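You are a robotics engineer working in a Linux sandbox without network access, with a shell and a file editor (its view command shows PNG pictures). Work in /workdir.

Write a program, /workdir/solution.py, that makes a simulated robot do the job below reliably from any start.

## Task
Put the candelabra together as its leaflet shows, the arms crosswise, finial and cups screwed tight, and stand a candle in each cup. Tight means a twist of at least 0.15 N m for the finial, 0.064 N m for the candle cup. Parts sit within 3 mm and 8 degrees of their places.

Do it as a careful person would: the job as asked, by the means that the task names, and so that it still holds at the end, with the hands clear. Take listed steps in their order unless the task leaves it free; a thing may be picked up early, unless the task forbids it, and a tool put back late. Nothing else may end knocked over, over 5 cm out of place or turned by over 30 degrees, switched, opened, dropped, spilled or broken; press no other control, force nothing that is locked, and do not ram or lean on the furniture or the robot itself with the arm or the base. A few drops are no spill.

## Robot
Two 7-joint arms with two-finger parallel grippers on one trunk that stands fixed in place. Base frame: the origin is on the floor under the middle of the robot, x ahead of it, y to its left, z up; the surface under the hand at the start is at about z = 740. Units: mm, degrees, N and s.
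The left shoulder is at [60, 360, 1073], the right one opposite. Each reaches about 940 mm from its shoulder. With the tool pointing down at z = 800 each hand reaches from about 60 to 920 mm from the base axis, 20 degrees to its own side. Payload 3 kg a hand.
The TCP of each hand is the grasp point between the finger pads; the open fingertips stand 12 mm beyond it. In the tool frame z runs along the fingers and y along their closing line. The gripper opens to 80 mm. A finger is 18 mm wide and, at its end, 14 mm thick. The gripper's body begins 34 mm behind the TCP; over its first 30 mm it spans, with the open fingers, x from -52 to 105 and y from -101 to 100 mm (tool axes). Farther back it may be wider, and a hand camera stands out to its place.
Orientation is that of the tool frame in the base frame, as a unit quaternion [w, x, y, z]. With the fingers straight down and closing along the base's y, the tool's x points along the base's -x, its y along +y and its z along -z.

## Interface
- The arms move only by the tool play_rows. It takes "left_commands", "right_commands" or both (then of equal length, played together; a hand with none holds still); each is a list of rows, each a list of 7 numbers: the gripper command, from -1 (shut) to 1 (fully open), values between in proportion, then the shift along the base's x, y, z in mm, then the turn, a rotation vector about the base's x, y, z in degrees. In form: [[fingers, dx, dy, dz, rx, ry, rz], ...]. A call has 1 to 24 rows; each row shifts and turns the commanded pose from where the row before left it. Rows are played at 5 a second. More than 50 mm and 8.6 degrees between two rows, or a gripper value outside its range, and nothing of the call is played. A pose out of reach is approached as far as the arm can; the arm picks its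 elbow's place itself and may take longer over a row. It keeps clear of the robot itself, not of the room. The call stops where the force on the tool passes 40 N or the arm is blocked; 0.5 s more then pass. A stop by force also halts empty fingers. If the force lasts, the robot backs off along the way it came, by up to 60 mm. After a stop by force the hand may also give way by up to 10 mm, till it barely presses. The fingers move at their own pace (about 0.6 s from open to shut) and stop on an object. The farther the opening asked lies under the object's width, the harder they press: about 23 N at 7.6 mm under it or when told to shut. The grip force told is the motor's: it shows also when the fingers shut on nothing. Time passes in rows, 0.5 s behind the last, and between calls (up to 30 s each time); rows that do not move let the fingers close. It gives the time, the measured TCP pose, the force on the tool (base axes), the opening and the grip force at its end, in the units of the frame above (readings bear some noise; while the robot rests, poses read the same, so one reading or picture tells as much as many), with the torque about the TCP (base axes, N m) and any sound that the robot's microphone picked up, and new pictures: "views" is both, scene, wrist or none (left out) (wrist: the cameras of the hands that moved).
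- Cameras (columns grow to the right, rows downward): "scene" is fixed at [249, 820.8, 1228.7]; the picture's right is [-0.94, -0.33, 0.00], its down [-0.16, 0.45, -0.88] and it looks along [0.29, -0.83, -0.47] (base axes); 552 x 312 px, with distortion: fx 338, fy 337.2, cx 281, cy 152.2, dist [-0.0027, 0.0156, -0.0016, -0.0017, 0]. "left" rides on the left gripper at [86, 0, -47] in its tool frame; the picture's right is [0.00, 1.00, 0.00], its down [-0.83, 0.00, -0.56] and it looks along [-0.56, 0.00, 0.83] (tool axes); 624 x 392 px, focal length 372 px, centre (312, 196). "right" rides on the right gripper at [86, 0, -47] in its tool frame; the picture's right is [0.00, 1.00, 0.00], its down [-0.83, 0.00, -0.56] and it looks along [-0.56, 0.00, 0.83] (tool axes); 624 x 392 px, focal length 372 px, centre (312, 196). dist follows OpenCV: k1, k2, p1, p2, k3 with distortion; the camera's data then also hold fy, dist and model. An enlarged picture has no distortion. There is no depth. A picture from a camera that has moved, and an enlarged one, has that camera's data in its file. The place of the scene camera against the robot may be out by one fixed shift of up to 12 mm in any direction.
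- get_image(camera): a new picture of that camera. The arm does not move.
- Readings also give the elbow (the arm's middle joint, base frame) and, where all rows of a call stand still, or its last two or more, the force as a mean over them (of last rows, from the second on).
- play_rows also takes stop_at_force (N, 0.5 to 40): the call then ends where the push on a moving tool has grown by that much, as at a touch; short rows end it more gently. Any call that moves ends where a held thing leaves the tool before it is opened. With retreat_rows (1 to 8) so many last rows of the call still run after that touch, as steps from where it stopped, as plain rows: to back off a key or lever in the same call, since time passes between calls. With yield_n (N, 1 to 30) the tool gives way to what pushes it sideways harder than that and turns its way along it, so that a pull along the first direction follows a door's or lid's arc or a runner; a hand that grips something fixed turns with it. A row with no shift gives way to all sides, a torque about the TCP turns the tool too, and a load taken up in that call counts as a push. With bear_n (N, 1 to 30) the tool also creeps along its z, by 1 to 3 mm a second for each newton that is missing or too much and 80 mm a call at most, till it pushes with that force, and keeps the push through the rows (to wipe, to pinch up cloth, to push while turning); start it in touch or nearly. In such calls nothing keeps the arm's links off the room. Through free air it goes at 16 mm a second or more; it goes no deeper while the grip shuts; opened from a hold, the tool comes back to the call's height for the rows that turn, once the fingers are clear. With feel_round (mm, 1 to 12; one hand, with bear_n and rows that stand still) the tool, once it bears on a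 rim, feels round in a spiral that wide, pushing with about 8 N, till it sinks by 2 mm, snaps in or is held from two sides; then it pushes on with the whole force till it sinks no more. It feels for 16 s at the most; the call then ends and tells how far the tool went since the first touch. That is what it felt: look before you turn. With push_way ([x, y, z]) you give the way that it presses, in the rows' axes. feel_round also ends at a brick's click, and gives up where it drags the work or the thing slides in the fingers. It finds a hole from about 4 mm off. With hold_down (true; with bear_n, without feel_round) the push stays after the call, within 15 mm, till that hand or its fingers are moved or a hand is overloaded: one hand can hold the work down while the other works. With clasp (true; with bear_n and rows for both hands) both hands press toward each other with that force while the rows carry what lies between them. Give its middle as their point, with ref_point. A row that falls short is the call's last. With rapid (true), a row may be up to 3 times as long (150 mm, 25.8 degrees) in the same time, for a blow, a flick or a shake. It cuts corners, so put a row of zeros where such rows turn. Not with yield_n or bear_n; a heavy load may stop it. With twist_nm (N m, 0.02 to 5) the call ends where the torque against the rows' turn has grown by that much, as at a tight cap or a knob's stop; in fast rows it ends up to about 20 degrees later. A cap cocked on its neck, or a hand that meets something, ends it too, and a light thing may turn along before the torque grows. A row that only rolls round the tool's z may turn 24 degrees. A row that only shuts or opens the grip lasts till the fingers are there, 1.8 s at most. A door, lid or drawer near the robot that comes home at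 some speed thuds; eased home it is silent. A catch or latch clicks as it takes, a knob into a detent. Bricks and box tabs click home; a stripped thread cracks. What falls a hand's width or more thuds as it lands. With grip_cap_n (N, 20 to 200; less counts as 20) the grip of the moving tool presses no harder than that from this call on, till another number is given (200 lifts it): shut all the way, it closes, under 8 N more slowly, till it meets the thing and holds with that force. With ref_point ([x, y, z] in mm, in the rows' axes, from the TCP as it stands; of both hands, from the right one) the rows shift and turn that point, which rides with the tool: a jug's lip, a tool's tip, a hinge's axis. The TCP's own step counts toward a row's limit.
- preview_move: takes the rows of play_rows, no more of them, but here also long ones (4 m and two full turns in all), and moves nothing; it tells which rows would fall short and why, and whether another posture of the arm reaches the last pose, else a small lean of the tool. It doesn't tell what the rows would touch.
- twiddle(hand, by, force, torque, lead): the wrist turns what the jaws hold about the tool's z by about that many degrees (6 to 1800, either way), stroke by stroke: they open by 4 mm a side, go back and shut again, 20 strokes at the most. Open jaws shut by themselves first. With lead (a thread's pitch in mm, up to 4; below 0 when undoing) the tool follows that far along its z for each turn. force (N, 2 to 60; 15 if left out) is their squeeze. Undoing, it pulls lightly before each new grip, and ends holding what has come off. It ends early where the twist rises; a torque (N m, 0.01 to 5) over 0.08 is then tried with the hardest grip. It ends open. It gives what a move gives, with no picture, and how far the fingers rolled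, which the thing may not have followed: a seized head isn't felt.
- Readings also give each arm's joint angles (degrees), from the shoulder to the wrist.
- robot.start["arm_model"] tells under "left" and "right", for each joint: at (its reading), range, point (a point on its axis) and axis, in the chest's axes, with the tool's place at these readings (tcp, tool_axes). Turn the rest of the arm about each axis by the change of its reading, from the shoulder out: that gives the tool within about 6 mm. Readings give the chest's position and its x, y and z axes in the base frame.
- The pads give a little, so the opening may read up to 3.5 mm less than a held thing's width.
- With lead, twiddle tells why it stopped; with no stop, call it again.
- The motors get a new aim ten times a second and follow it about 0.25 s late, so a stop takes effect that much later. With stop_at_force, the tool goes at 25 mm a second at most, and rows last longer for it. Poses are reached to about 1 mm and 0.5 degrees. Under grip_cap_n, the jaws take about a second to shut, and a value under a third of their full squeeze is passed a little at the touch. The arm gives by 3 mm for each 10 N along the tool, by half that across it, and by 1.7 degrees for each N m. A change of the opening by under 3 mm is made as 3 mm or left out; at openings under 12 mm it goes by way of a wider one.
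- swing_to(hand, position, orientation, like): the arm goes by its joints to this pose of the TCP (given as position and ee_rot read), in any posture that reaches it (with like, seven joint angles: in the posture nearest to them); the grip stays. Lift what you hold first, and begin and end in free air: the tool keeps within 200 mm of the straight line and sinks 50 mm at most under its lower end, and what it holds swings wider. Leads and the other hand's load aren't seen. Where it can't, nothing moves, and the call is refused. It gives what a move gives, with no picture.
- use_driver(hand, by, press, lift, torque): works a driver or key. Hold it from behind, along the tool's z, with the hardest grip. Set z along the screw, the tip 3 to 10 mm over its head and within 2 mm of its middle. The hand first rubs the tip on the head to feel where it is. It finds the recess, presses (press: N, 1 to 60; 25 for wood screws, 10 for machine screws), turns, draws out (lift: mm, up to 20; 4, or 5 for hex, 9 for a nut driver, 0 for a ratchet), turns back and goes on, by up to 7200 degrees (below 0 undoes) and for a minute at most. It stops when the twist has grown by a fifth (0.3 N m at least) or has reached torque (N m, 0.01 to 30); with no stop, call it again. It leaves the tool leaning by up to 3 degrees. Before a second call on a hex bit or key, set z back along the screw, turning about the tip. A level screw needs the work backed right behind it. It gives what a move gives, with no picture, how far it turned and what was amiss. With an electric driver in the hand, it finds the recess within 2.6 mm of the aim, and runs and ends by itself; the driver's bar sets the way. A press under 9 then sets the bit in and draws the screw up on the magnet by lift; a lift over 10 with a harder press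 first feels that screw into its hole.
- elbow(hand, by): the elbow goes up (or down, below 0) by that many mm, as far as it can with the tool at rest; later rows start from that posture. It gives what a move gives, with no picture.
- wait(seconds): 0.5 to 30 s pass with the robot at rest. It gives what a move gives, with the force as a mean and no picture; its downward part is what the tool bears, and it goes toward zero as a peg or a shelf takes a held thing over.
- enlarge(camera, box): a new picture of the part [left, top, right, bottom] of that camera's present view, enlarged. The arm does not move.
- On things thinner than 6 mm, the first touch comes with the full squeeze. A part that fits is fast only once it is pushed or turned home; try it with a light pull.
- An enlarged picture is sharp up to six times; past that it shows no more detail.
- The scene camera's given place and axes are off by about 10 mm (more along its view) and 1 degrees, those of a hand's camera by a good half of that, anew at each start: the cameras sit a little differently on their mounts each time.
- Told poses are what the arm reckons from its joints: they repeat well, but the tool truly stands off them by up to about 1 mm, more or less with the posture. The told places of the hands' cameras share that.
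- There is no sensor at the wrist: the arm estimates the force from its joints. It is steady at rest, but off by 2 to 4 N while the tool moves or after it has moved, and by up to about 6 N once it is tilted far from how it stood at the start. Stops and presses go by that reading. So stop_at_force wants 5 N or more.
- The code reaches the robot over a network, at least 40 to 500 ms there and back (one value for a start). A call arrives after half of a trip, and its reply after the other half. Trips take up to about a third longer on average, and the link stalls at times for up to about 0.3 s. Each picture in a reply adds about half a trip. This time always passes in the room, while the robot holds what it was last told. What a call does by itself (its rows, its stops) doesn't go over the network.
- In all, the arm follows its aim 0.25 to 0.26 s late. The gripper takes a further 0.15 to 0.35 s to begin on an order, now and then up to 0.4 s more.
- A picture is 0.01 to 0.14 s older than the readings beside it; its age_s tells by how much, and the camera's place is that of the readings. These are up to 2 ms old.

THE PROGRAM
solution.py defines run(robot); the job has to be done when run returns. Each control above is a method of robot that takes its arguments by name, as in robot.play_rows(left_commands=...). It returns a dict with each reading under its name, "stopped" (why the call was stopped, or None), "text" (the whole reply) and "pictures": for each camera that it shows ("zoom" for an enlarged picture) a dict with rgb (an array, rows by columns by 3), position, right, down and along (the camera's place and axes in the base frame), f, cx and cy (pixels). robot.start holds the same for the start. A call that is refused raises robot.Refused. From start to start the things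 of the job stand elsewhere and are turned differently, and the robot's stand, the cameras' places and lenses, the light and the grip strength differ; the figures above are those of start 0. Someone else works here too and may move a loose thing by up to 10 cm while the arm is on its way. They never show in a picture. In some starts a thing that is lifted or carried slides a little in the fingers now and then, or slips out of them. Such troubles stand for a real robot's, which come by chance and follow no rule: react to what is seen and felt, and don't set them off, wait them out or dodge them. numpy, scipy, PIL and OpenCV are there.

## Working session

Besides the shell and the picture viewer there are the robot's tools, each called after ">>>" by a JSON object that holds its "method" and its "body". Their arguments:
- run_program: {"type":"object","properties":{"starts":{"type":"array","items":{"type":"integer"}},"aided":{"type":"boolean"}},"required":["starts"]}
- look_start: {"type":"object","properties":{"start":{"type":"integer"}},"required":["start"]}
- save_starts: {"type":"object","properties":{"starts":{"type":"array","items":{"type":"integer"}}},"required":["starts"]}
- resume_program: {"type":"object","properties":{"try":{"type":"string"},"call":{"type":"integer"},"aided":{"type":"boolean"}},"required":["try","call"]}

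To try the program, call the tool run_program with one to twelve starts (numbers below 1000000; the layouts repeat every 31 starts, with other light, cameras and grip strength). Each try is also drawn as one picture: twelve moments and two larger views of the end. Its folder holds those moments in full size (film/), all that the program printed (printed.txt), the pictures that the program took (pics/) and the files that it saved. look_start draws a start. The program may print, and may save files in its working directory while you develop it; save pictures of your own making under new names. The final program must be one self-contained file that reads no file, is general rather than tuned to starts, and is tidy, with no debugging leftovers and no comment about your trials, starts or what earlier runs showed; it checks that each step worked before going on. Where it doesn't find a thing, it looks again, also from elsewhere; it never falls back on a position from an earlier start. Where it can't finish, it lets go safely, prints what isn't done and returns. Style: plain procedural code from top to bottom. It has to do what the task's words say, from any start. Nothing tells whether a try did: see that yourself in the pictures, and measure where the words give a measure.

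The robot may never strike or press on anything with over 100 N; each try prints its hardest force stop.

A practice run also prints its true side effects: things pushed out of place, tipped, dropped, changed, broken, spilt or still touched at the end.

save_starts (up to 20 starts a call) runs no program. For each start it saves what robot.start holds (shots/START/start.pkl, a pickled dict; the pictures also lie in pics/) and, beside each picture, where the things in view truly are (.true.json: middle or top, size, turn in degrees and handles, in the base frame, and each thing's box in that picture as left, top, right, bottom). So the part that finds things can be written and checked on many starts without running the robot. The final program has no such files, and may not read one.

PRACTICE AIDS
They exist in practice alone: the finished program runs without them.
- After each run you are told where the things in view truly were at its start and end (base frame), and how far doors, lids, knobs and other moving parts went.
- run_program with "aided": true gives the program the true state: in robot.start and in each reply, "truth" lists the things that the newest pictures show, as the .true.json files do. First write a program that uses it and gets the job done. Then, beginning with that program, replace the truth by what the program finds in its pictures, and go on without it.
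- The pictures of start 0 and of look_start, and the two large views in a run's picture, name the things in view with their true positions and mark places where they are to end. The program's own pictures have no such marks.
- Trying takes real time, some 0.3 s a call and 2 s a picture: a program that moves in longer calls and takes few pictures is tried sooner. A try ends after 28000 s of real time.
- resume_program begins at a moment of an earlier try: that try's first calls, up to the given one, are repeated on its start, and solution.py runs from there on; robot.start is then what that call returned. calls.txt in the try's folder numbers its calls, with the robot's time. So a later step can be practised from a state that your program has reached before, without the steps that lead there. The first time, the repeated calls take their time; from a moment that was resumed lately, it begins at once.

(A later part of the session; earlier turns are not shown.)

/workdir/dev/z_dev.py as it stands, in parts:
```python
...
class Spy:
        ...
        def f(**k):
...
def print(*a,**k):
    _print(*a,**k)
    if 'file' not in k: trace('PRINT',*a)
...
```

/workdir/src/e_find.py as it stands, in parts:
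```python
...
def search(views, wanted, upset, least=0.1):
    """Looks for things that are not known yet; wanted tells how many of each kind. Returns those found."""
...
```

>>> {"method": "run_program", "body": {"starts": [157,158,159,161,162,164], "aided": true}}

```text
start 157: the program ran to its end; ended at 2754 s after 1725 calls; force stops 0; side effects: none; picture: runs/051_start157/film.png
truly, at the start (base frame, mm): candelabra foot middle [501.0, 171.0, 813.0], turned -179.0 degrees; bell cover middle [715.0, -22.0, 758.0], turned -119.0 degrees; long arm middle [697.0, 181.0, 752.0], turned -90.0 degrees; black bead middle [773.0, 359.0, 758.0], turned 75.0 degrees; short arm middle [615.0, 123.0, 751.0], turned -90.0 degrees; collar middle [639.0, 413.0, 746.0], turned 131.0 degrees; votive candle middle [674.0, -173.0, 763.0], turned -31.0 degrees; votive candle middle [540.0, -201.0, 763.0], turned -160.0 degrees; votive candle middle [603.0, -336.0, 763.0], turned 108.0 degrees; votive candle middle [518.0, -409.0, 763.0], turned -28.0 degrees; finial middle [611.0, 273.0, 753.0], turned 123.0 degrees; candle cup middle [570.0, -23.0, 759.0], turned -74.0 degrees; candle cup middle [695.0, -403.0, 759.0], turned -133.0 degrees; candle cup middle [679.0, -478.0, 759.0], turned 93.0 degrees; candle cup middle [586.0, -136.0, 759.0], turned -5.0 degrees
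truly, at the end (base frame, mm): candelabra foot middle [490.0, 120.0, 813.0], turned -180.0 degrees; bell cover middle [490.0, 121.0, 778.0], turned -114.0 degrees; long arm middle [490.0, 120.0, 808.0], turned 0.0 degrees; black bead middle [490.0, 121.0, 828.0], turned 65.0 degrees; short arm middle [440.0, 440.0, 751.0], turned -120.0 degrees; collar middle [639.0, 413.0, 746.0], turned 131.0 degrees; votive candle middle [674.0, -173.0, 763.0], turned -31.0 degrees; votive candle middle [540.0, -201.0, 763.0], turned -160.0 degrees; votive candle middle [603.0, -336.0, 763.0], turned 108.0 degrees; votive candle middle [518.0, -409.0, 763.0], turned -28.0 degrees; finial middle [611.0, 273.0, 753.0], turned 123.0 degrees; candle cup middle [570.0, -23.0, 759.0], turned -74.0 degrees; candle cup middle [695.0, -403.0, 759.0], turned -133.0 degrees; candle cup middle [679.0, -478.0, 759.0], turned 93.0 degrees; candle cup middle [586.0, -136.0, 759.0], turned -5.0 degrees
setback: the long arm slipped out of the fingers (test)
setback: the long arm slipped out of the fingers
setback: the bead slipped out of the fingers (test)
setback: there is no way to take the bead
setback: the bead is not where it was seen
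setback: there is no way to take the bead
setback: there is no way to take the bead
setback: the bead is not where it was seen
setback: the bead is not where it was seen
setback: the short arm slipped out of the fingers
setback: the bead is not where it was seen
setback: the bead is not where it was seen
not finished, as the bead is not where it was seen; not in place: 1 x bead, 1 x short arm, 1 x collar, 1 x finial, 4 x cup, 4 x candle

start 158: the program ran to its end; ended at 3272 s after 2104 calls; force stops 0; side effects: cb cup2 on the floor; picture: runs/051_start158/film.png
truly, at the start (base frame, mm): candelabra foot middle [615.0, -89.0, 813.0], turned -78.0 degrees; bell cover middle [769.0, -47.0, 758.0], turned 105.0 degrees; long arm middle [463.0, 307.0, 752.0], turned -8.0 degrees; black bead middle [801.0, 225.0, 758.0], turned 67.0 degrees; short arm middle [640.0, 120.0, 751.0], turned 79.0 degrees; collar middle [432.0, 156.0, 746.0], turned -35.0 degrees; votive candle middle [410.0, -337.0, 763.0], turned -47.0 degrees; votive candle middle [558.0, -450.0, 763.0], turned 24.0 degrees; votive candle middle [463.0, -273.0, 763.0], turned 173.0 degrees; votive candle middle [606.0, -320.0, 763.0], turned -13.0 degrees; finial middle [817.0, 368.0, 753.0], turned 51.0 degrees; candle cup middle [460.0, -200.0, 759.0], turned 13.0 degrees; candle cup middle [759.0, -278.0, 759.0], turned -90.0 degrees; candle cup middle [791.0, -472.0, 759.0], turned 13.0 degrees; candle cup middle [743.0, -198.0, 759.0], turned 77.0 degrees
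truly, at the end (base frame, mm): candelabra foot middle [547.0, -35.0, 812.0], turned -77.0 degrees; bell cover middle [547.0, -34.0, 778.0], turned 102.0 degrees; long arm middle [548.0, -35.0, 808.0], turned 11.0 degrees; black bead middle [548.0, -34.0, 828.0], turned -132.0 degrees; short arm middle [547.0, -35.0, 857.0], turned 101.0 degrees; collar middle [547.0, -34.0, 866.0], turned -31.0 degrees; votive candle middle [410.0, -337.0, 763.0], turned -47.0 degrees; votive candle middle [558.0, -450.0, 763.0], turned 24.0 degrees; votive candle middle [463.0, -273.0, 763.0], turned 173.0 degrees; votive candle middle [606.0, -320.0, 763.0], turned -13.0 degrees; finial middle [547.0, -35.0, 896.0], turned 166.0 degrees; candle cup middle [646.0, -16.0, 830.0], turned 114.0 degrees; candle cup middle [535.0, 28.0, 879.0], turned -164.0 degrees; candle cup middle [-151.0, 644.0, 19.0], turned -111.0 degrees; candle cup middle [449.0, -54.0, 830.0], turned -79.0 degrees
setback: the post is not where it was seen
setback: the bead slipped out of the fingers (test)
setback: something is in the way of the bead
setback: the bead has moved
setback: the collar slipped out of the fingers (test)
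setback: the finial slipped out of the fingers (test)
setback: the finial is not in its place
setback: the cup slipped out of the fingers (test)
setback: the cup is not found
setback: the cup is not found
setback: the cup is not found
setback: the cup is not found
setback: the cup is not found
setback: the cup is not found
setback: the cup is not found
setback: the cup is not found
setback: the cup is not found
not finished, as the cup is not found; not in place: 1 x cup, 4 x candle

start 159: the program ran to its end; ended at 1868 s after 1375 calls; force stops 0; side effects: none; picture: runs/051_start159/film.png
truly, at the start (base frame, mm): candelabra foot middle [792.0, -81.0, 813.0], turned 101.0 degrees; bell cover middle [810.0, 152.0, 758.0], turned -56.0 degrees; long arm middle [534.0, -29.0, 752.0], turned 106.0 degrees; black bead middle [669.0, -61.0, 758.0], turned 52.0 degrees; short arm middle [687.0, 108.0, 751.0], turned -100.0 degrees; collar middle [803.0, 243.0, 746.0], turned 169.0 degrees; votive candle middle [626.0, -258.0, 763.0], turned 118.0 degrees; votive candle middle [690.0, -408.0, 763.0], turned -20.0 degrees; votive candle middle [549.0, -473.0, 763.0], turned 48.0 degrees; votive candle middle [751.0, -234.0, 763.0], turned -102.0 degrees; finial middle [481.0, 196.0, 753.0], turned -12.0 degrees; candle cup middle [766.0, 41.0, 759.0], turned 94.0 degrees; candle cup middle [791.0, -404.0, 759.0], turned 56.0 degrees; candle cup middle [780.0, -305.0, 759.0], turned -55.0 degrees; candle cup middle [489.0, -202.0, 759.0], turned 163.0 degrees
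truly, at the end (base frame, mm): candelabra foot middle [520.0, 29.0, 813.0], turned 90.0 degrees; bell cover middle [545.0, 50.0, 779.0], turned 82.0 degrees; long arm middle [400.0, -180.0, 752.0], turned 106.0 degrees; black bead middle [669.0, -61.0, 758.0], turned 52.0 degrees; short arm middle [687.0, 108.0, 751.0], turned -100.0 degrees; collar middle [803.0, 243.0, 746.0], turned 169.0 degrees; votive candle middle [626.0, -258.0, 763.0], turned 118.0 degrees; votive candle middle [690.0, -408.0, 763.0], turned -20.0 degrees; votive candle middle [549.0, -473.0, 763.0], turned 48.0 degrees; votive candle middle [751.0, -234.0, 763.0], turned -102.0 degrees; finial middle [481.0, 196.0, 753.0], turned -12.0 degrees; candle cup middle [766.0, 41.0, 759.0], turned 94.0 degrees; candle cup middle [780.0, -305.0, 759.0], turned -55.0 degrees; candle cup middle [489.0, -202.0, 759.0], turned 163.0 degrees
setback: the bell cover slipped out of the fingers (test)
setback: the bell cover is not in its place
setback: the bell cover is not in its place
setback: the bell cover is not in its place
setback: the bell cover is not in its place
setback: the bell cover is not in its place
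setback: the bell cover is not in its place
setback: the bell cover is not in its place
setback: the bell cover is not in its place
setback: the bell cover is not in its place
not finished, as the bell cover is not in its place; not in place: 1 x bell cover, 1 x long arm, 1 x bead, 1 x short arm, 1 x collar, 1 x finial, 4 x cup, 4 x candle

start 161: the program ran to its end; ended at 2386 s after 1662 calls; force stops 0; side effects: none; picture: runs/051_start161/film.png
truly, at the start (base frame, mm): candelabra foot middle [796.0, -29.0, 813.0], turned -76.0 degrees; bell cover middle [736.0, 334.0, 758.0], turned 113.0 degrees; long arm middle [829.0, 234.0, 752.0], turned -98.0 degrees; black bead middle [596.0, -28.0, 758.0], turned -170.0 degrees; short arm middle [634.0, 359.0, 751.0], turned 99.0 degrees; collar middle [506.0, 26.0, 746.0], turned -21.0 degrees; votive candle middle [782.0, -440.0, 763.0], turned -157.0 degrees; votive candle middle [683.0, -276.0, 763.0], turned -22.0 degrees; votive candle middle [537.0, -209.0, 763.0], turned -161.0 degrees; votive candle middle [796.0, -335.0, 763.0], turned -92.0 degrees; finial middle [672.0, 46.0, 753.0], turned -53.0 degrees; candle cup middle [747.0, -220.0, 759.0], turned 94.0 degrees; candle cup middle [488.0, -280.0, 759.0], turned -145.0 degrees; candle cup middle [667.0, -109.0, 759.0], turned 67.0 degrees; candle cup middle [816.0, -227.0, 759.0], turned 129.0 degrees
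truly, at the end (base frame, mm): candelabra foot middle [498.0, 120.0, 813.0], turned -180.0 degrees; bell cover middle [498.0, 119.0, 778.0], turned -6.0 degrees; long arm middle [594.0, 192.0, 765.0], turned -161.0 degrees; black bead middle [596.0, -28.0, 758.0], turned -170.0 degrees; short arm middle [634.0, 359.0, 751.0], turned 99.0 degrees; collar middle [441.0, -39.0, 746.0], turned -22.0 degrees; votive candle middle [782.0, -440.0, 763.0], turned -157.0 degrees; votive candle middle [683.0, -276.0, 763.0], turned -22.0 degrees; votive candle middle [537.0, -209.0, 763.0], turned -161.0 degrees; votive candle middle [796.0, -335.0, 763.0], turned -92.0 degrees; finial middle [672.0, 46.0, 753.0], turned -53.0 degrees; candle cup middle [747.0, -220.0, 759.0], turned 94.0 degrees; candle cup middle [488.0, -280.0, 759.0], turned -145.0 degrees; candle cup middle [667.0, -109.0, 759.0], turned 67.0 degrees; candle cup middle [816.0, -227.0, 759.0], turned 129.0 degrees
setback: something is in the way of the post
setback: the post slipped out of the fingers
setback: the bell cover slipped out of the fingers (test)
setback: the bell cover is not where it was seen
setback: the long arm slipped out of the fingers (test)
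setback: the long arm is not found
setback: the long arm is not found
setback: the long arm is not found
setback: the long arm is not found
setback: the long arm is not found
setback: the long arm is not found
setback: the long arm is not found
setback: the long arm is not found
setback: the long arm is not found
not finished, as the long arm is not found; not in place: 1 x long arm, 1 x bead, 1 x short arm, 1 x collar, 1 x finial, 4 x cup, 4 x candle

start 162: the program ran to its end; ended at 5001 s after 2975 calls; force stops 1, the hardest at 40 N; side effects: cb finial was dropped, not set down; cb collar was dropped, not set down; cb bead was dropped, not set down; cb long was dropped, not set down; picture: runs/051_start162/film.png
truly, at the start (base frame, mm): candelabra foot middle [740.0, -83.0, 813.0], turned 11.0 degrees; bell cover middle [503.0, -109.0, 758.0], turned -56.0 degrees; long arm middle [908.0, 260.0, 752.0], turned -18.0 degrees; black bead middle [685.0, 319.0, 758.0], turned 16.0 degrees; short arm middle [718.0, 142.0, 751.0], turned 92.0 degrees; collar middle [615.0, 158.0, 746.0], turned 57.0 degrees; votive candle middle [726.0, -332.0, 763.0], turned -147.0 degrees; votive candle middle [629.0, -487.0, 763.0], turned 78.0 degrees; votive candle middle [403.0, -288.0, 763.0], turned 59.0 degrees; votive candle middle [625.0, -208.0, 763.0], turned 92.0 degrees; finial middle [416.0, 123.0, 753.0], turned -78.0 degrees; candle cup middle [625.0, 77.0, 759.0], turned -86.0 degrees; candle cup middle [614.0, -146.0, 759.0], turned -17.0 degrees; candle cup middle [597.0, -40.0, 759.0], turned 97.0 degrees; candle cup middle [525.0, -229.0, 759.0], turned -19.0 degrees
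truly, at the end (base frame, mm): candelabra foot middle [540.0, 52.0, 812.0], turned -33.0 degrees; bell cover middle [541.0, 53.0, 778.0], turned -84.0 degrees; long arm middle [540.0, 52.0, 808.0], turned 147.0 degrees; black bead middle [539.0, 53.0, 828.0], turned 52.0 degrees; short arm middle [540.0, 52.0, 857.0], turned -126.0 degrees; collar middle [540.0, 53.0, 866.0], turned 66.0 degrees; votive candle middle [578.0, 105.0, 899.0], turned 55.0 degrees; votive candle middle [455.0, 106.0, 850.0], turned -5.0 degrees; votive candle middle [625.0, -2.0, 850.0], turned 30.0 degrees; votive candle middle [1045.0, -518.0, 757.0], turned -35.0 degrees; finial middle [540.0, 52.0, 896.0], turned -56.0 degrees; candle cup middle [577.0, 105.0, 879.0], turned -115.0 degrees; candle cup middle [456.0, 106.0, 830.0], turned 163.0 degrees; candle cup middle [624.0, -2.0, 830.0], turned 153.0 degrees; candle cup middle [503.0, 0.0, 879.0], turned -56.0 degrees
 the long arm slipped out of the fingers (test)
setback: the long arm slipped out of the fingers
setback: the bead slipped out of the fingers (test)
setback: the bead is not in its place
setback: the short arm slipped out of the fingers (test)
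setback: the foot is not where it was
setback: the collar slipped out of the fingers (test)
setback: the collar is not in its place
setback: the finial slipped out of the fingers (test)
setback: the candle slipped out of the fingers (test)
setback: the candle does not go on
setback: the candle does not go on
setback: the candle does not go on
setback: the foot is not where it was
setback: the candle does not go on
setback: the candle slipped out of the fingers (test)
setback: the candle has moved
setback: there is no way to take the candle
Traceback (most recent call last):
  File "solution.py", line 2159, in run
    try: experiment(robot) if 'experiment' in globals() else _run(Spy(robot))
         ~~~~~~~~~~^^^^^^^
  File "solution.py", line 2201, in experiment
    DEV['cap']=5000;_run(Spy(robot))
                    ~~~~^^^^^^^^^^^^
  File "solution.py", line 2102, in run
    build()
    ~~~~~^^
  File "solution.py", line 2071, in build
    persist(mount, "candle", cup, make_pose(UP * CUP_FLOOR))
    ~~~~~~~^^^^^^^^^^^^^^^^^^^^^^^^^^^^^^^^^^^^^^^^^^^^^^^^^
  File "solution.py", line 2034, in persist
    recover()
    ~~~~~~~^^
  File "solution.py", line 2189, in recover
    try: _recover()
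         ~~~~~~~~^^
  File "solution.py", line 2026, in recover
    look_everywhere()
    ~~~~~~~~~~~~~~~^^
  File "solution.py", line 1542, in look_everywhere
    views += survey_views(stations)
             ~~~~~~~~~~~~^^^^^^^^^^
  File "solution.py", line 1472, in survey_views
    travel(hand, goal)
    ~~~~~~^^^^^^^^^^^^
  File "solution.py", line 1020, in travel
    follow(hand, path)
    ~~~~~~^^^^^^^^^^^^
  File "solution.py", line 602, in follow
    stopped = play(hand, path[first:last] + path[last - 1:last])
  File "solution.py", line 2187, in play
    return _play(hand,poses,**o)
  File "solution.py", line 542, in play
    reply = note(state["robot"].play_rows(**{f"{hand}_commands": rows}, **options))
                 ~~~~~~~~~~~~~~~~~~~~~~~~^^^^^^^^^^^^^^^^^^^^^^^^^^^^^^^^^^^^^^^^^
  File "solution.py", line 2137, in f
    if state['reply']['time_s']>DEV.get('cap',4500): raise RuntimeError('dev time cap')
                                                     ^^^^^^^^^^^^^^^^^^^^^^^^^^^^^^^^^^
RuntimeError: dev time cap

start 164: the program ran to its end; ended at 2356 s after 1623 calls; force stops 0; side effects: none; picture: runs/051_start164/film.png
truly, at the start (base frame, mm): candelabra foot middle [576.0, -145.0, 813.0], turned -18.0 degrees; bell cover middle [631.0, 309.0, 758.0], turned 102.0 degrees; long arm middle [390.0, 228.0, 752.0], turned -97.0 degrees; black bead middle [824.0, 239.0, 758.0], turned 70.0 degrees; short arm middle [688.0, 54.0, 751.0], turned 86.0 degrees; collar middle [783.0, 112.0, 746.0], turned 117.0 degrees; votive candle middle [787.0, -215.0, 763.0], turned 58.0 degrees; votive candle middle [623.0, -264.0, 763.0], turned -80.0 degrees; votive candle middle [590.0, -335.0, 763.0], turned 31.0 degrees;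 votive candle middle [758.0, -43.0, 763.0], turned 130.0 degrees; finial middle [657.0, 196.0, 753.0], turned -29.0 degrees; candle cup middle [378.0, -233.0, 759.0], turned -178.0 degrees; candle cup middle [840.0, -427.0, 759.0], turned 103.0 degrees; candle cup middle [539.0, 14.0, 759.0], turned -21.0 degrees; candle cup middle [746.0, -537.0, 759.0], turned 15.0 degrees
truly, at the end (base frame, mm): candelabra foot middle [549.0, -122.0, 813.0], turned 0.0 degrees; bell cover middle [550.0, -123.0, 778.0], turned -80.0 degrees; long arm middle [549.0, -122.0, 809.0], turned 177.0 degrees; black bead middle [549.0, -122.0, 828.0], turned 63.0 degrees; short arm middle [628.0, -78.0, 790.0], turned 90.0 degrees; collar middle [783.0, 112.0, 746.0], turned 117.0 degrees; votive candle middle [787.0, -215.0, 763.0], turned 58.0 degrees; votive candle middle [623.0, -264.0, 763.0], turned -80.0 degrees; votive candle middle [590.0, -335.0, 763.0], turned 31.0 degrees; votive candle middle [758.0, -43.0, 763.0], turned 130.0 degrees; finial middle [657.0, 196.0, 753.0], turned -29.0 degrees; candle cup middle [378.0, -233.0, 759.0], turned -178.0 degrees; candle cup middle [840.0, -427.0, 759.0], turned 103.0 degrees; candle cup middle [540.0, 60.0, 759.0], turned -21.0 degrees; candle cup middle [746.0, -537.0, 759.0], turned 15.0 degrees
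setback: the foot is not where it was
setback: the bell cover slipped out of the fingers (test)
setback: the short arm slipped out of the fingers (test)
setback: the short arm is not found
setback: the short arm is not found
setback: the short arm is not found
setback: the short arm is not found
setback: the short arm is not found
setback: the short arm is not found
setback: the short arm is not found
setback: the short arm is not found
setback: the short arm is not found
not finished, as the short arm is not found; not in place: 1 x short arm, 1 x collar, 1 x finial, 4 x cup, 4 x candle
```

```bash
cd /workdir && for d in runs/051_*; do echo "== $d"; grep -E 'DROP|LANDED| stack' $d/log.txt | cut -c1-170; done; python3 - <<'E'
import cv2,numpy as np,glob
ims=[]
for s in (157,159,161,164):
    d=f'/workdir/runs/051_start{s}/'
    n=[int(l.split()[0][1:]) for l in open(d+'log.txt') if 'DROP' in l][-1]
    import re
    fs=sorted((int(f.split('/')[-1].split('_')[0]),f) for f in glob.glob(d+'pics/*.png') if 'scene' not in f)
    # the first pictures after the last drop
    calls=[l.split() for l in open(d+'calls.txt')]
    k=sum(1 for c in calls[:n] if c[-1]=='get_image')+2
    row=[cv2.resize(cv2.imread(f),None,fx=.7,fy=.7) for _,f in fs[k:k+3]]
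    cv2.putText(row[0],str(s),(4,20),0,.7,(255,255,0),2);ims.append(np.hstack(row))
cv2.imwrite('v.png',np.vstack(ims))
E
```

```text
== runs/051_start157
#185 t304 DROP long arm [44.9, 63.2, 135.3] 0.00
#194 t318 LANDED long arm ['r217 a16 z0 tilt0', 'r92 a42 z0 tilt0'] missing {}
#411 t656 DROP bead [0.1, -50.6, 205.8] 0.00
#549 t863 LANDED bead ['r1 a33 z70 tilt0'] missing {}
== runs/051_start158
#209 t296 DROP bead [14.4, -63.1, 206.7] 0.00
#219 t309 LANDED bead ['r66 a99 z179 tilt0', 'r159 a-68 z-7 tilt90'] missing {}
#418 t608 DROP collar [-72.4, 24.4, 158.5] 0.00
#427 t621 LANDED collar ['r223 a121 z0 tilt0', 'r96 a143 z0 tilt0'] missing {}
#537 t787 DROP finial [16.5, -13.8, 213.1] 0.00
#546 t800 LANDED finial ['r65 a139 z180 tilt0', 'r140 a133 z-6 tilt90'] missing {}
#883 t1693 DROP cup [-38.4, -70.0, 199.1] 0.00
#1026 t1880 LANDED cup [] missing {'cup': 1}
== runs/051_start159
#174 t258 DROP bell cover [-19.1, 9.8, 220.4] 0.00
#187 t276 LANDED bell cover ['r65 a-25 z181 tilt0', 'r33 a40 z-1 tilt113'] missing {}
== runs/051_start161
#181 t283 DROP bell cover [64.3, -5.1, 220.5] 0.00
#191 t298 LANDED bell cover ['r320 a42 z0 tilt0', 'r107 a2 z-21 tilt113'] missing {}
#447 t681 DROP long arm [51.0, 72.9, 162.9] 0.00
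#589 t881 LANDED long arm ['r120 a37 z-7 tilt24'] missing {'long arm': 1}
== runs/051_start162
#348 t545 DROP long arm [1.3, 64.9, 196.1] 0.00
#357 t557 LANDED long arm ['r409 a77 z0 tilt0', 'r93 a86 z0 tilt0'] missing {}
#443 t691 DROP bead [-0.2, -22.3, 204.7] 0.00
#521 t800 LANDED bead ['r251 a87 z-7 tilt90'] missing {}
#696 t1064 DROP short arm [85.2, 28.2, 160.0] 0.00
#707 t1081 LANDED short arm ['r220 a40 z0 tilt0', 'r115 a11 z0 tilt0'] missing {}
#917 t1402 DROP collar [-21.5, 1.2, 195.3] 0.00
#926 t1416 LANDED collar ['r65 a-4 z181 tilt0', 'r88 a-30 z0 tilt0'] missing {}
#997 t1560 stack left [-0.3, 0.3, -10.8] 5.50 <546.3,-12.1,899.3 y75.6 t180.0>
#999 t1568 stack down left [0.9, 0.7, -5.4] 5.50 <518.0,64.2,884.5 y75.5 t179.9>
#1049 t1643 DROP finial [-63.1, -27.4, 202.2] 0.00
#1059 t1658 LANDED finial ['r271 a-102 z0 tilt0', 'r97 a-131 z0 tilt0'] missing {}
#1391 t2718 DROP candle [112.1, 39.0, 180.8] 0.00
#1537 t2926 LANDED candle ['r96 a-19 z90 tilt43'] missing {'candle': 1}
#2770 t4684 DROP candle [-67.5, -68.2, 215.8] 0.00
#2778 t4695 LANDED candle ['r762 a-49 z-3 tilt90', 'r199 a-146 z-6 tilt90'] missing {}
== runs/051_start164
#229 t365 DROP bell cover [65.0, 4.1, 219.3] 0.00
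#238 t379 LANDED bell cover ['r439 a79 z0 tilt0', 'r254 a-1 z0 tilt0'] missing {}
#415 t644 DROP short arm [64.5, 0.6, 195.6] 0.00
#552 t840 LANDED short arm ['r90 a29 z-13 tilt39'] missing {'short arm': 1}
```

View /workdir/v.png

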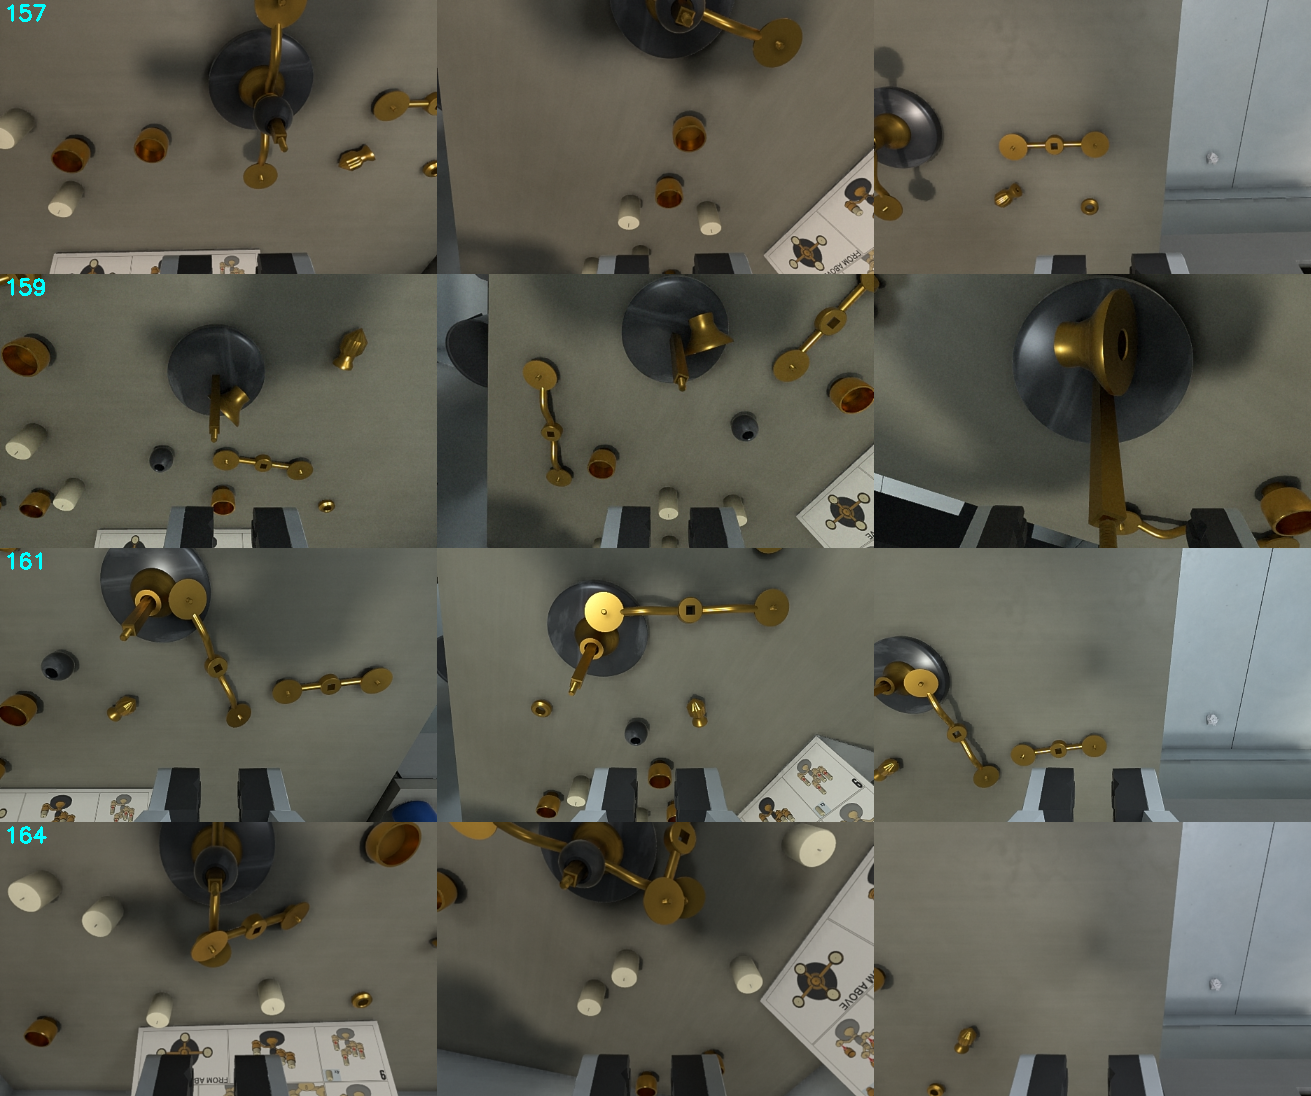

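```bash
cd /workdir && sed -n 1,260p src/c_fit.py
```

```text
# ---------------------------------------------------------------- fitting shapes to pictures

def camera_pose(view):
    return view["tool"] @ state["mount"][view["hand"]]


def project(view, camera, points):
    local = apply(inverse(camera), points)
    return view["f"] * local[..., :2] / np.maximum(local[..., 2:], 1.0) + view["centre"]


def ground_point(view, pixel, z):
    """Where the rays through pixels meet the height z."""
    camera = camera_pose(view)
    rays = (np.asarray(pixel, float) - view["centre"]) / view["f"] @ camera[:3, :2].T + camera[:3, 2]
    return camera[:3, 3] + rays * (z - camera[2, 3]) / np.minimum(rays[..., 2:], -1e-3)


def draw(view, pieces, pose, mask=None):
    """Paints the silhouette of a shape into a mask of the picture's size."""
    if mask is None:
        mask = np.zeros(view["rgb"].shape[:2], np.uint8)
    camera = inverse(pose) @ camera_pose(view)
    for piece in pieces:
        if np.min((piece - camera[:3, 3]) @ camera[:3, 2]) > 8:
            hull = cv2.convexHull(np.rint(project(view, camera, piece) * 16).astype(np.int32))
            cv2.fillConvexPoly(mask, hull, 1, shift=4)
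    return mask


def outline(view, camera, pieces, count):
    """About count points on a shape's silhouette, with their outward normals in the picture.

    The camera's pose and the points are in the shape's own frame.
    """
    starts, ends, hulls = [], [], []
    for piece in pieces:
        if np.min((piece - camera[:3, 3]) @ camera[:3, 2]) > 8:
            flat = project(view, camera, piece)
            order = cv2.convexHull(flat.astype(np.float32), returnPoints=False)[:, 0]
            starts.append(piece[order])
            ends.append(piece[np.roll(order, -1)])
            hulls.append(flat[order])
    if not hulls:
        return np.zeros((0, 3)), np.zeros((0, 2))
    starts, ends = np.vstack(starts), np.vstack(ends)
    sides = project(view, camera, ends) - project(view, camera, starts)
    lengths = np.linalg.norm(sides, axis=1) + 1e-9
    run = np.cumsum(lengths)
    spacing = max(1.0, run[-1] / count)
    marks = np.arange(spacing / 2, run[-1], spacing)
    side = np.searchsorted(run, marks)
    share = 1 - (run[side] - marks) / lengths[side]
    points = starts[side] + (ends[side] - starts[side]) * share[:, None]
    normals = sides[side][:, ::-1] * [1, -1] / lengths[side, None]
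    beyond = project(view, camera, points) + 0.6 * normals
    free = np.ones(len(points), bool)
    for hull in hulls if len(hulls) > 1 else ():
        outward = (np.roll(hull, -1, 0) - hull)[:, ::-1] * [1, -1]
        free &= (beyond @ outward.T - np.sum(hull * outward, 1)).max(1) > 0
    return points[free], normals[free]


def sample(image, pixels):
    pixels = pixels.astype(np.float32)
    return cv2.remap(image, pixels[..., 0], pixels[..., 1], cv2.INTER_LINEAR, borderMode=cv2.BORDER_REPLICATE)


def find_edges(view, material, pixels, normals, reach):
    """Along each normal: how far off the best edge of that material lies, and how clear it is."""
    step = max(0.5, reach / 14)
    half = int(round(max(1.0, step) / step))
    side = 2 * half
    span = int(np.ceil(reach / step))
    offsets = np.arange(-span - side - 1, span + side + 2) * step
    line = pixels[:, None] + offsets[None, :, None] * normals[:, None]
    across = 0.8 * normals[:, None, ::-1] * [1, -1]
    colour = (sample(view["rgb"], line - across) + sample(view["rgb"], line + across)) / 2
    at = np.arange(side, len(offsets) - side)
    inner, outer = colour[:, at - side], colour[:, at + side]
    contrast = np.log((inner.sum(2) + 25) / (outer.sum(2) + 25))
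    if material == "brass":
        signal, clear = colour @ [1, 0, -1], (brassiness(inner) - brassiness(outer)) / 0.2
    elif material == "dark":
        signal, clear = -colour.sum(2), -contrast / 0.3
    else:
        signal, clear = colour.sum(2), contrast / 0.2
    slope = signal[:, at - half] - signal[:, at + half]
    if material == "shaded":
        slope, clear = np.abs(slope), np.abs(clear) * 1.6
    clear = np.clip(clear, 0, 1)
    response = slope * clear * np.exp(-0.5 * (offsets[at] / reach) ** 2)
    peak = (slope[:, 1:-1] >= slope[:, :-2]) & (slope[:, 1:-1] >= slope[:, 2:])
    best = np.argmax(response[:, 1:-1] * peak, 1) + 1
    row = np.arange(len(best))
    a, b, c = slope[row, best - 1], slope[row, best], slope[row, best + 1]
    fine = np.clip(0.5 * (a - c) / np.minimum(a - 2 * b + c, -1e-6), -0.5, 0.5)
    return offsets[at[best]] + fine * step, clear[row, best] * peak[row, best - 1]


def brassiness(colour):
    return (colour[..., 0] - colour[..., 2]) / (colour[..., 0] + colour[..., 2] + 12.0)


def match_outline(view, camera, pieces, material, reach):
    """Outline points of a shape with normals, the pixels where its edges were found, and weights."""
    points, normals = outline(view, camera, pieces, min(70 + 40 * len(pieces), 600))
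    pixels = project(view, camera, points)
    height, width = view["hidden"].shape
    shown = np.all((pixels > 2) & (pixels < [width - 3, height - 3]), 1)
    column, row = np.rint(pixels[shown]).astype(int).T
    shown[shown] = view["hidden"][row, column] == 0
    points, normals, pixels = points[shown], normals[shown], pixels[shown]
    zoom = np.maximum(0.45 * view["f"] / np.linalg.norm(points - camera[:3, 3], axis=1), 1.0)
    offsets, weights = np.zeros(0), np.zeros(0)
    if len(points):
        offsets, weights = find_edges(view, material, pixels, normals * zoom[:, None], reach)
    return {"points": points, "normals": normals, "found": pixels + (offsets * zoom)[:, None] * normals,
            "weights": weights, "zoom": zoom, "shown": shown}


def match_edges(view, kind, pose, reach, extra=()):
    """Matches a thing's outline. Close by, in the hand's shadow, wax and bead may be lighter or darker than the table.

    The bead is nearly a ball, so its black bore is matched too.
    """
    camera = inverse(pose) @ camera_pose(view)
    shaded = kind in ("candle", "bead") and np.linalg.norm(camera[:3, 3]) < 230
    material = "shaded" if shaded else MATERIAL.get(kind, "brass")
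    match = match_outline(view, camera, [*SHAPE[kind], *extra], material, reach)
    face = HEIGHT[kind] * (camera[2, 3] > 0)
    if kind == "bead" and not 0 < camera[2, 3] < face and 3 * abs(camera[2, 3] - face) > np.hypot(*camera[:2, 3]):
        bore = match_outline(view, camera, [ring(BORE, face)], "dark", reach)
        match = {name: np.concatenate([match[name], bore[name]]) for name in match}
    return dict(match, shown=match["shown"].mean() if len(match["shown"]) else 0.0)


def misfit(view, camera, pose, match):
    pixels = project(view, inverse(pose) @ camera, match["points"])
    return np.sum((pixels - match["found"]) * match["normals"], 1) / match["zoom"]


def nudged(pose, change, pivot):
    """The pose shifted by change[:3] and turned by change[3:] about a point of its own."""
    rotation = turn(change[3:]) @ pose[:3, :3]
    return make_pose(apply(pose, pivot) + change[:3] - rotation @ pivot, rotation)


def robust_solve(residuals, weights, slack, offset, scale):
    """The change that best removes the residuals, outliers aside; offset + change is held to slack."""
    free = np.flatnonzero(slack > 0)
    base = residuals(np.zeros(len(slack)))
    slopes = np.stack([(residuals(0.01 * np.eye(len(slack))[i]) - base) / 0.01 for i in free], 1)
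    step = np.zeros(len(free))
    for _ in range(6):
        trust = weights / (1 + ((base + slopes @ step) / scale) ** 2) ** 2
        normal = slopes.T @ (slopes * trust[:, None]) + np.diag(slack[free] ** -2.0)
        step = -np.linalg.solve(normal, slopes.T @ (trust * base) + offset[free] / slack[free] ** 2)
    change = np.zeros(len(slack))
    change[free] = step
    return change


def narrowing(reach):
    return [reach * 0.6 ** i for i in range(9) if reach * 0.6 ** i > 2.0] + [2.0, 2.0]


def fit(views, kind, pose, slack, reach=6.0, extra=()):
    """Fits a thing's pose, with the extra pieces that it carries, to the edges in the views.

    slack tells how far it may shift along and turn about the base's x, y and z; 0 is not at all,
    and None for z keeps it on the table. Returns the pose, the share of its visible outline that
    lies on edges, and the largest share that one view shows.
    """
    on_table = slack[2] is None
    slack, total = np.array([value or 0.0 for value in slack]), np.zeros(6)
    cameras = [camera_pose(view) for view in views]

    def moved(change):
        result = nudged(pose, change, UP * HEIGHT[kind] / 2)
        return grounded(kind, result) if on_table else result

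    def residuals(change):
        result = moved(change)
        return np.concatenate([misfit(v, c, result, m) for v, c, m in zip(views, cameras, matches)])

    for width in narrowing(reach):
        matches = [match_edges(view, kind, pose, width, extra) for view in views]
        weights = np.concatenate([match["weights"] for match in matches])
        shown = max(match["shown"] for match in matches)
        if weights.sum() < 8:
            return pose, 0.0, shown
        change = robust_solve(residuals, weights, slack, total, 0.6 * width)
        errors = residuals(change)
        pose, total = moved(change), total + change
    return pose, float(np.mean((np.abs(errors) < 1.2) & (weights > 0.4))), shown


def table_slack(kind, pose):
    """How a thing that rests on the table can be off."""
    lying = 45 < tilt(pose) < 150
    return [30, 30, None, 0, 0, 20 * (lying or kind in SPAN or kind in ("post", "leaflet"))]


def masked(view, *subjects):
    """The view with the fingers marked as hidden, and all known things that cover or look like the subjects."""
    hidden = draw(view, finger_shape(view["opening"], state["doubt"]), view["tool"])
    held = state["held"].get(view["hand"])

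    def place(thing):
        return view["tool"] @ thing["grip"] if thing is held else thing["pose"]

    def distance(thing):
        return np.linalg.norm(middle(thing["kind"], place(thing)) - camera_pose(view)[:3, 3])

    for thing in state["things"]:
        backdrop = (subjects and MATERIAL.get(subjects[0]["kind"]) != MATERIAL.get(thing["kind"])
                    and (thing["kind"] in ("foot", "leaflet") or distance(thing) > distance(subjects[0])))
        if not backdrop and not among(thing, subjects):
            draw(view, SHAPE[thing["kind"]], place(thing), hidden)
    return dict(view, hidden=cv2.dilate(hidden, np.ones((5, 5), np.uint8)))


def among(thing, things):
    return any(thing is other for other in things)


def in_sight(view, kind, pose):
    pixels = project(view, camera_pose(view), apply(pose, CORNERS[kind][::7]))
    return np.mean(np.all((pixels > 0) & (pixels < view["rgb"].shape[1::-1]), 1)) > 0.3


def calibrate(views, things, reach, shift=8.0, swivel=0.6):
    """Adjusts how the cameras sit on the hands together with the places of the things."""
    pairs = [(masked(view, thing), i) for view in views for i, thing in enumerate(things)
             if in_sight(view, thing["kind"], thing["pose"])]
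    slack = np.concatenate([([shift] * 3 + [swivel] * 3) * 2]
                           + [[value or 0 for value in table_slack(t["kind"], t["pose"])] for t in things])
    total = np.zeros(len(slack))

    def adjusted(change):
        change = change.reshape(-1, 6)
        mounts = {hand: nudged(state["mount"][hand], step, np.zeros(3)) for hand, step in zip(HANDS, change)}
        return mounts, [nudged(thing["pose"], step, np.zeros(3)) if step.any() else thing["pose"]
                        for thing, step in zip(things, change[2:])]

    def residuals(change):
        mounts, poses = adjusted(change)
        return np.concatenate([misfit(view, view["tool"] @ mounts[view["hand"]], poses[i], match)
                               for (view, i), match in zip(pairs, matches)])

    for width in narrowing(reach):
        matches = [match_edges(view, things[i]["kind"], things[i]["pose"], width) for view, i in pairs]
        weights = np.concatenate([match["weights"] for match in matches])
        change = robust_solve(residuals, weights, slack, total, 0.6 * width)
        state["mount"], poses = adjusted(change)
        total += change
        for thing, pose in zip(things, poses):
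            thing["pose"] = pose
```

```bash
cd /workdir && python3 - <<'E'
import glob,re,os,numpy as np,collections
rows=[]
for d in sorted(glob.glob('runs/0[3-5]*')):
    if not os.path.exists(d+'/log.txt') or not os.path.exists(d+'/joints.txt'): continue
    J={}
    for l in open(d+'/joints.txt'):
        m=re.match(r'(\d+) \S+ (\w) \d+ \[([^\]]*)\]',l)
        if m: J[int(m[1])]=np.array([float(v) for v in m[3].split(',')])
    site=None
    for l in open(d+'/log.txt'):
        m=re.search(r'fit post \S+ \[.*<([-\d.]+),([-\d.]+)',l)
        if m: site=np.array([float(m[1]),float(m[2])])
        m=re.match(r'#(\d+) .*PRINT setback: the (.*) slipped out of the fingers$',l.strip())
        if m and int(m[1]) in J and site is not None:
            p=J[int(m[1])];rows.append((d[5:],m[2],round(np.linalg.norm(p[:2]-site)),round(p[2]-740)))
seen=set()
for r in rows:
    k=(r[0].split('start')[1],r[1],r[2]//20)
    if k not in seen: seen.add(k);print(r)
E
ls runs | sed 's/_start.*//' | sort | uniq -c | awk '$1>3' | tr '\n' ' '
```

```text
('031_start62', 'collar', 556, 46)
('031_start62', 'finial', 434, 94)
('031_start62', 'cup', 164, 66)
('031_start74', 'cup', 569, 98)
('031_start88', 'long arm', 263, 79)
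('031_start88', 'finial', 413, 88)
('032_start9', 'collar', 614, 44)
('032_start9', 'candle', 100, 101)
('036_start101', 'bead', 393, 50)
('036_start101', 'finial', 192, 89)
('036_start101', 'finial', 172, 94)
('036_start102', 'cup', 424, 66)
('036_start107', 'bead', 287, 56)
('036_start109', 'finial', 400, 95)
('037_start115', 'collar', 527, 79)
('037_start115', 'bead', 493, 80)
('037_start118', 'bead', 191, 55)
('037_start118', 'finial', 311, 44)
('037_start118', 'candle', 254, 67)
('037_start119', 'cup', 234, 92)
('037_start121', 'short arm', 111, 150)
('038_start115', 'collar', 175, 93)
('038_start127', 'collar', 288, 44)
('038_start127', 'candle', 214, 72)
('038_start130', 'post', 338, 178)
('048_start144', 'bell cover', 1, 207)
('048_start144', 'long arm', 0, 180)
('048_start144', 'bead', 1, 193)
('048_start144', 'short arm', 0, 182)
('048_start144', 'collar', 0, 181)
('048_start144', 'finial', 0, 201)
('048_start144', 'cup', 100, 138)
('048_start144', 'cup', 63, 186)
('048_start144', 'candle', 101, 168)
('048_start144', 'candle', 64, 217)
('048_start148', 'bell cover', 164, 102)
('048_start148', 'bell cover', 0, 208)
('048_start148', 'long arm', 0, 181)
('048_start148', 'bead', 0, 193)
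('048_start148', 'short arm', 1, 181)
('048_start148', 'collar', 1, 181)
('048_start148', 'finial', 224, 44)
('048_start148', 'finial', 1, 200)
('048_start148', 'cup', 99, 137)
('048_start148', 'cup', 64, 185)
('048_start148', 'candle', 101, 168)
('048_start148', 'candle', 64, 219)
('048_start156', 'bell cover', 0, 207)
('048_start156', 'long arm', 1, 181)
('048_start156', 'bead', 0, 193)
('048_start156', 'short arm', 0, 182)
('048_start156', 'collar', 1, 182)
('048_start156', 'finial', 0, 199)
('048_start156', 'cup', 100, 138)
('048_start156', 'cup', 99, 138)
('048_start156', 'cup', 64, 186)
('048_start156', 'candle', 100, 169)
('048_start156', 'candle', 64, 219)
('050_start163', 'collar', 193, 78)
('051_start157', 'long arm', 111, 83)
('051_start157', 'short arm', 299, 44)
('051_start161', 'post', 362, 195)
('051_start162', 'long arm', 116, 26)
     12 011       4 019       4 022      12 026      12 031       4 032       4 033       4 034       4 035      12 036      12 037      12 038      12 039       6 042      12 043      12 049       6 051 
```

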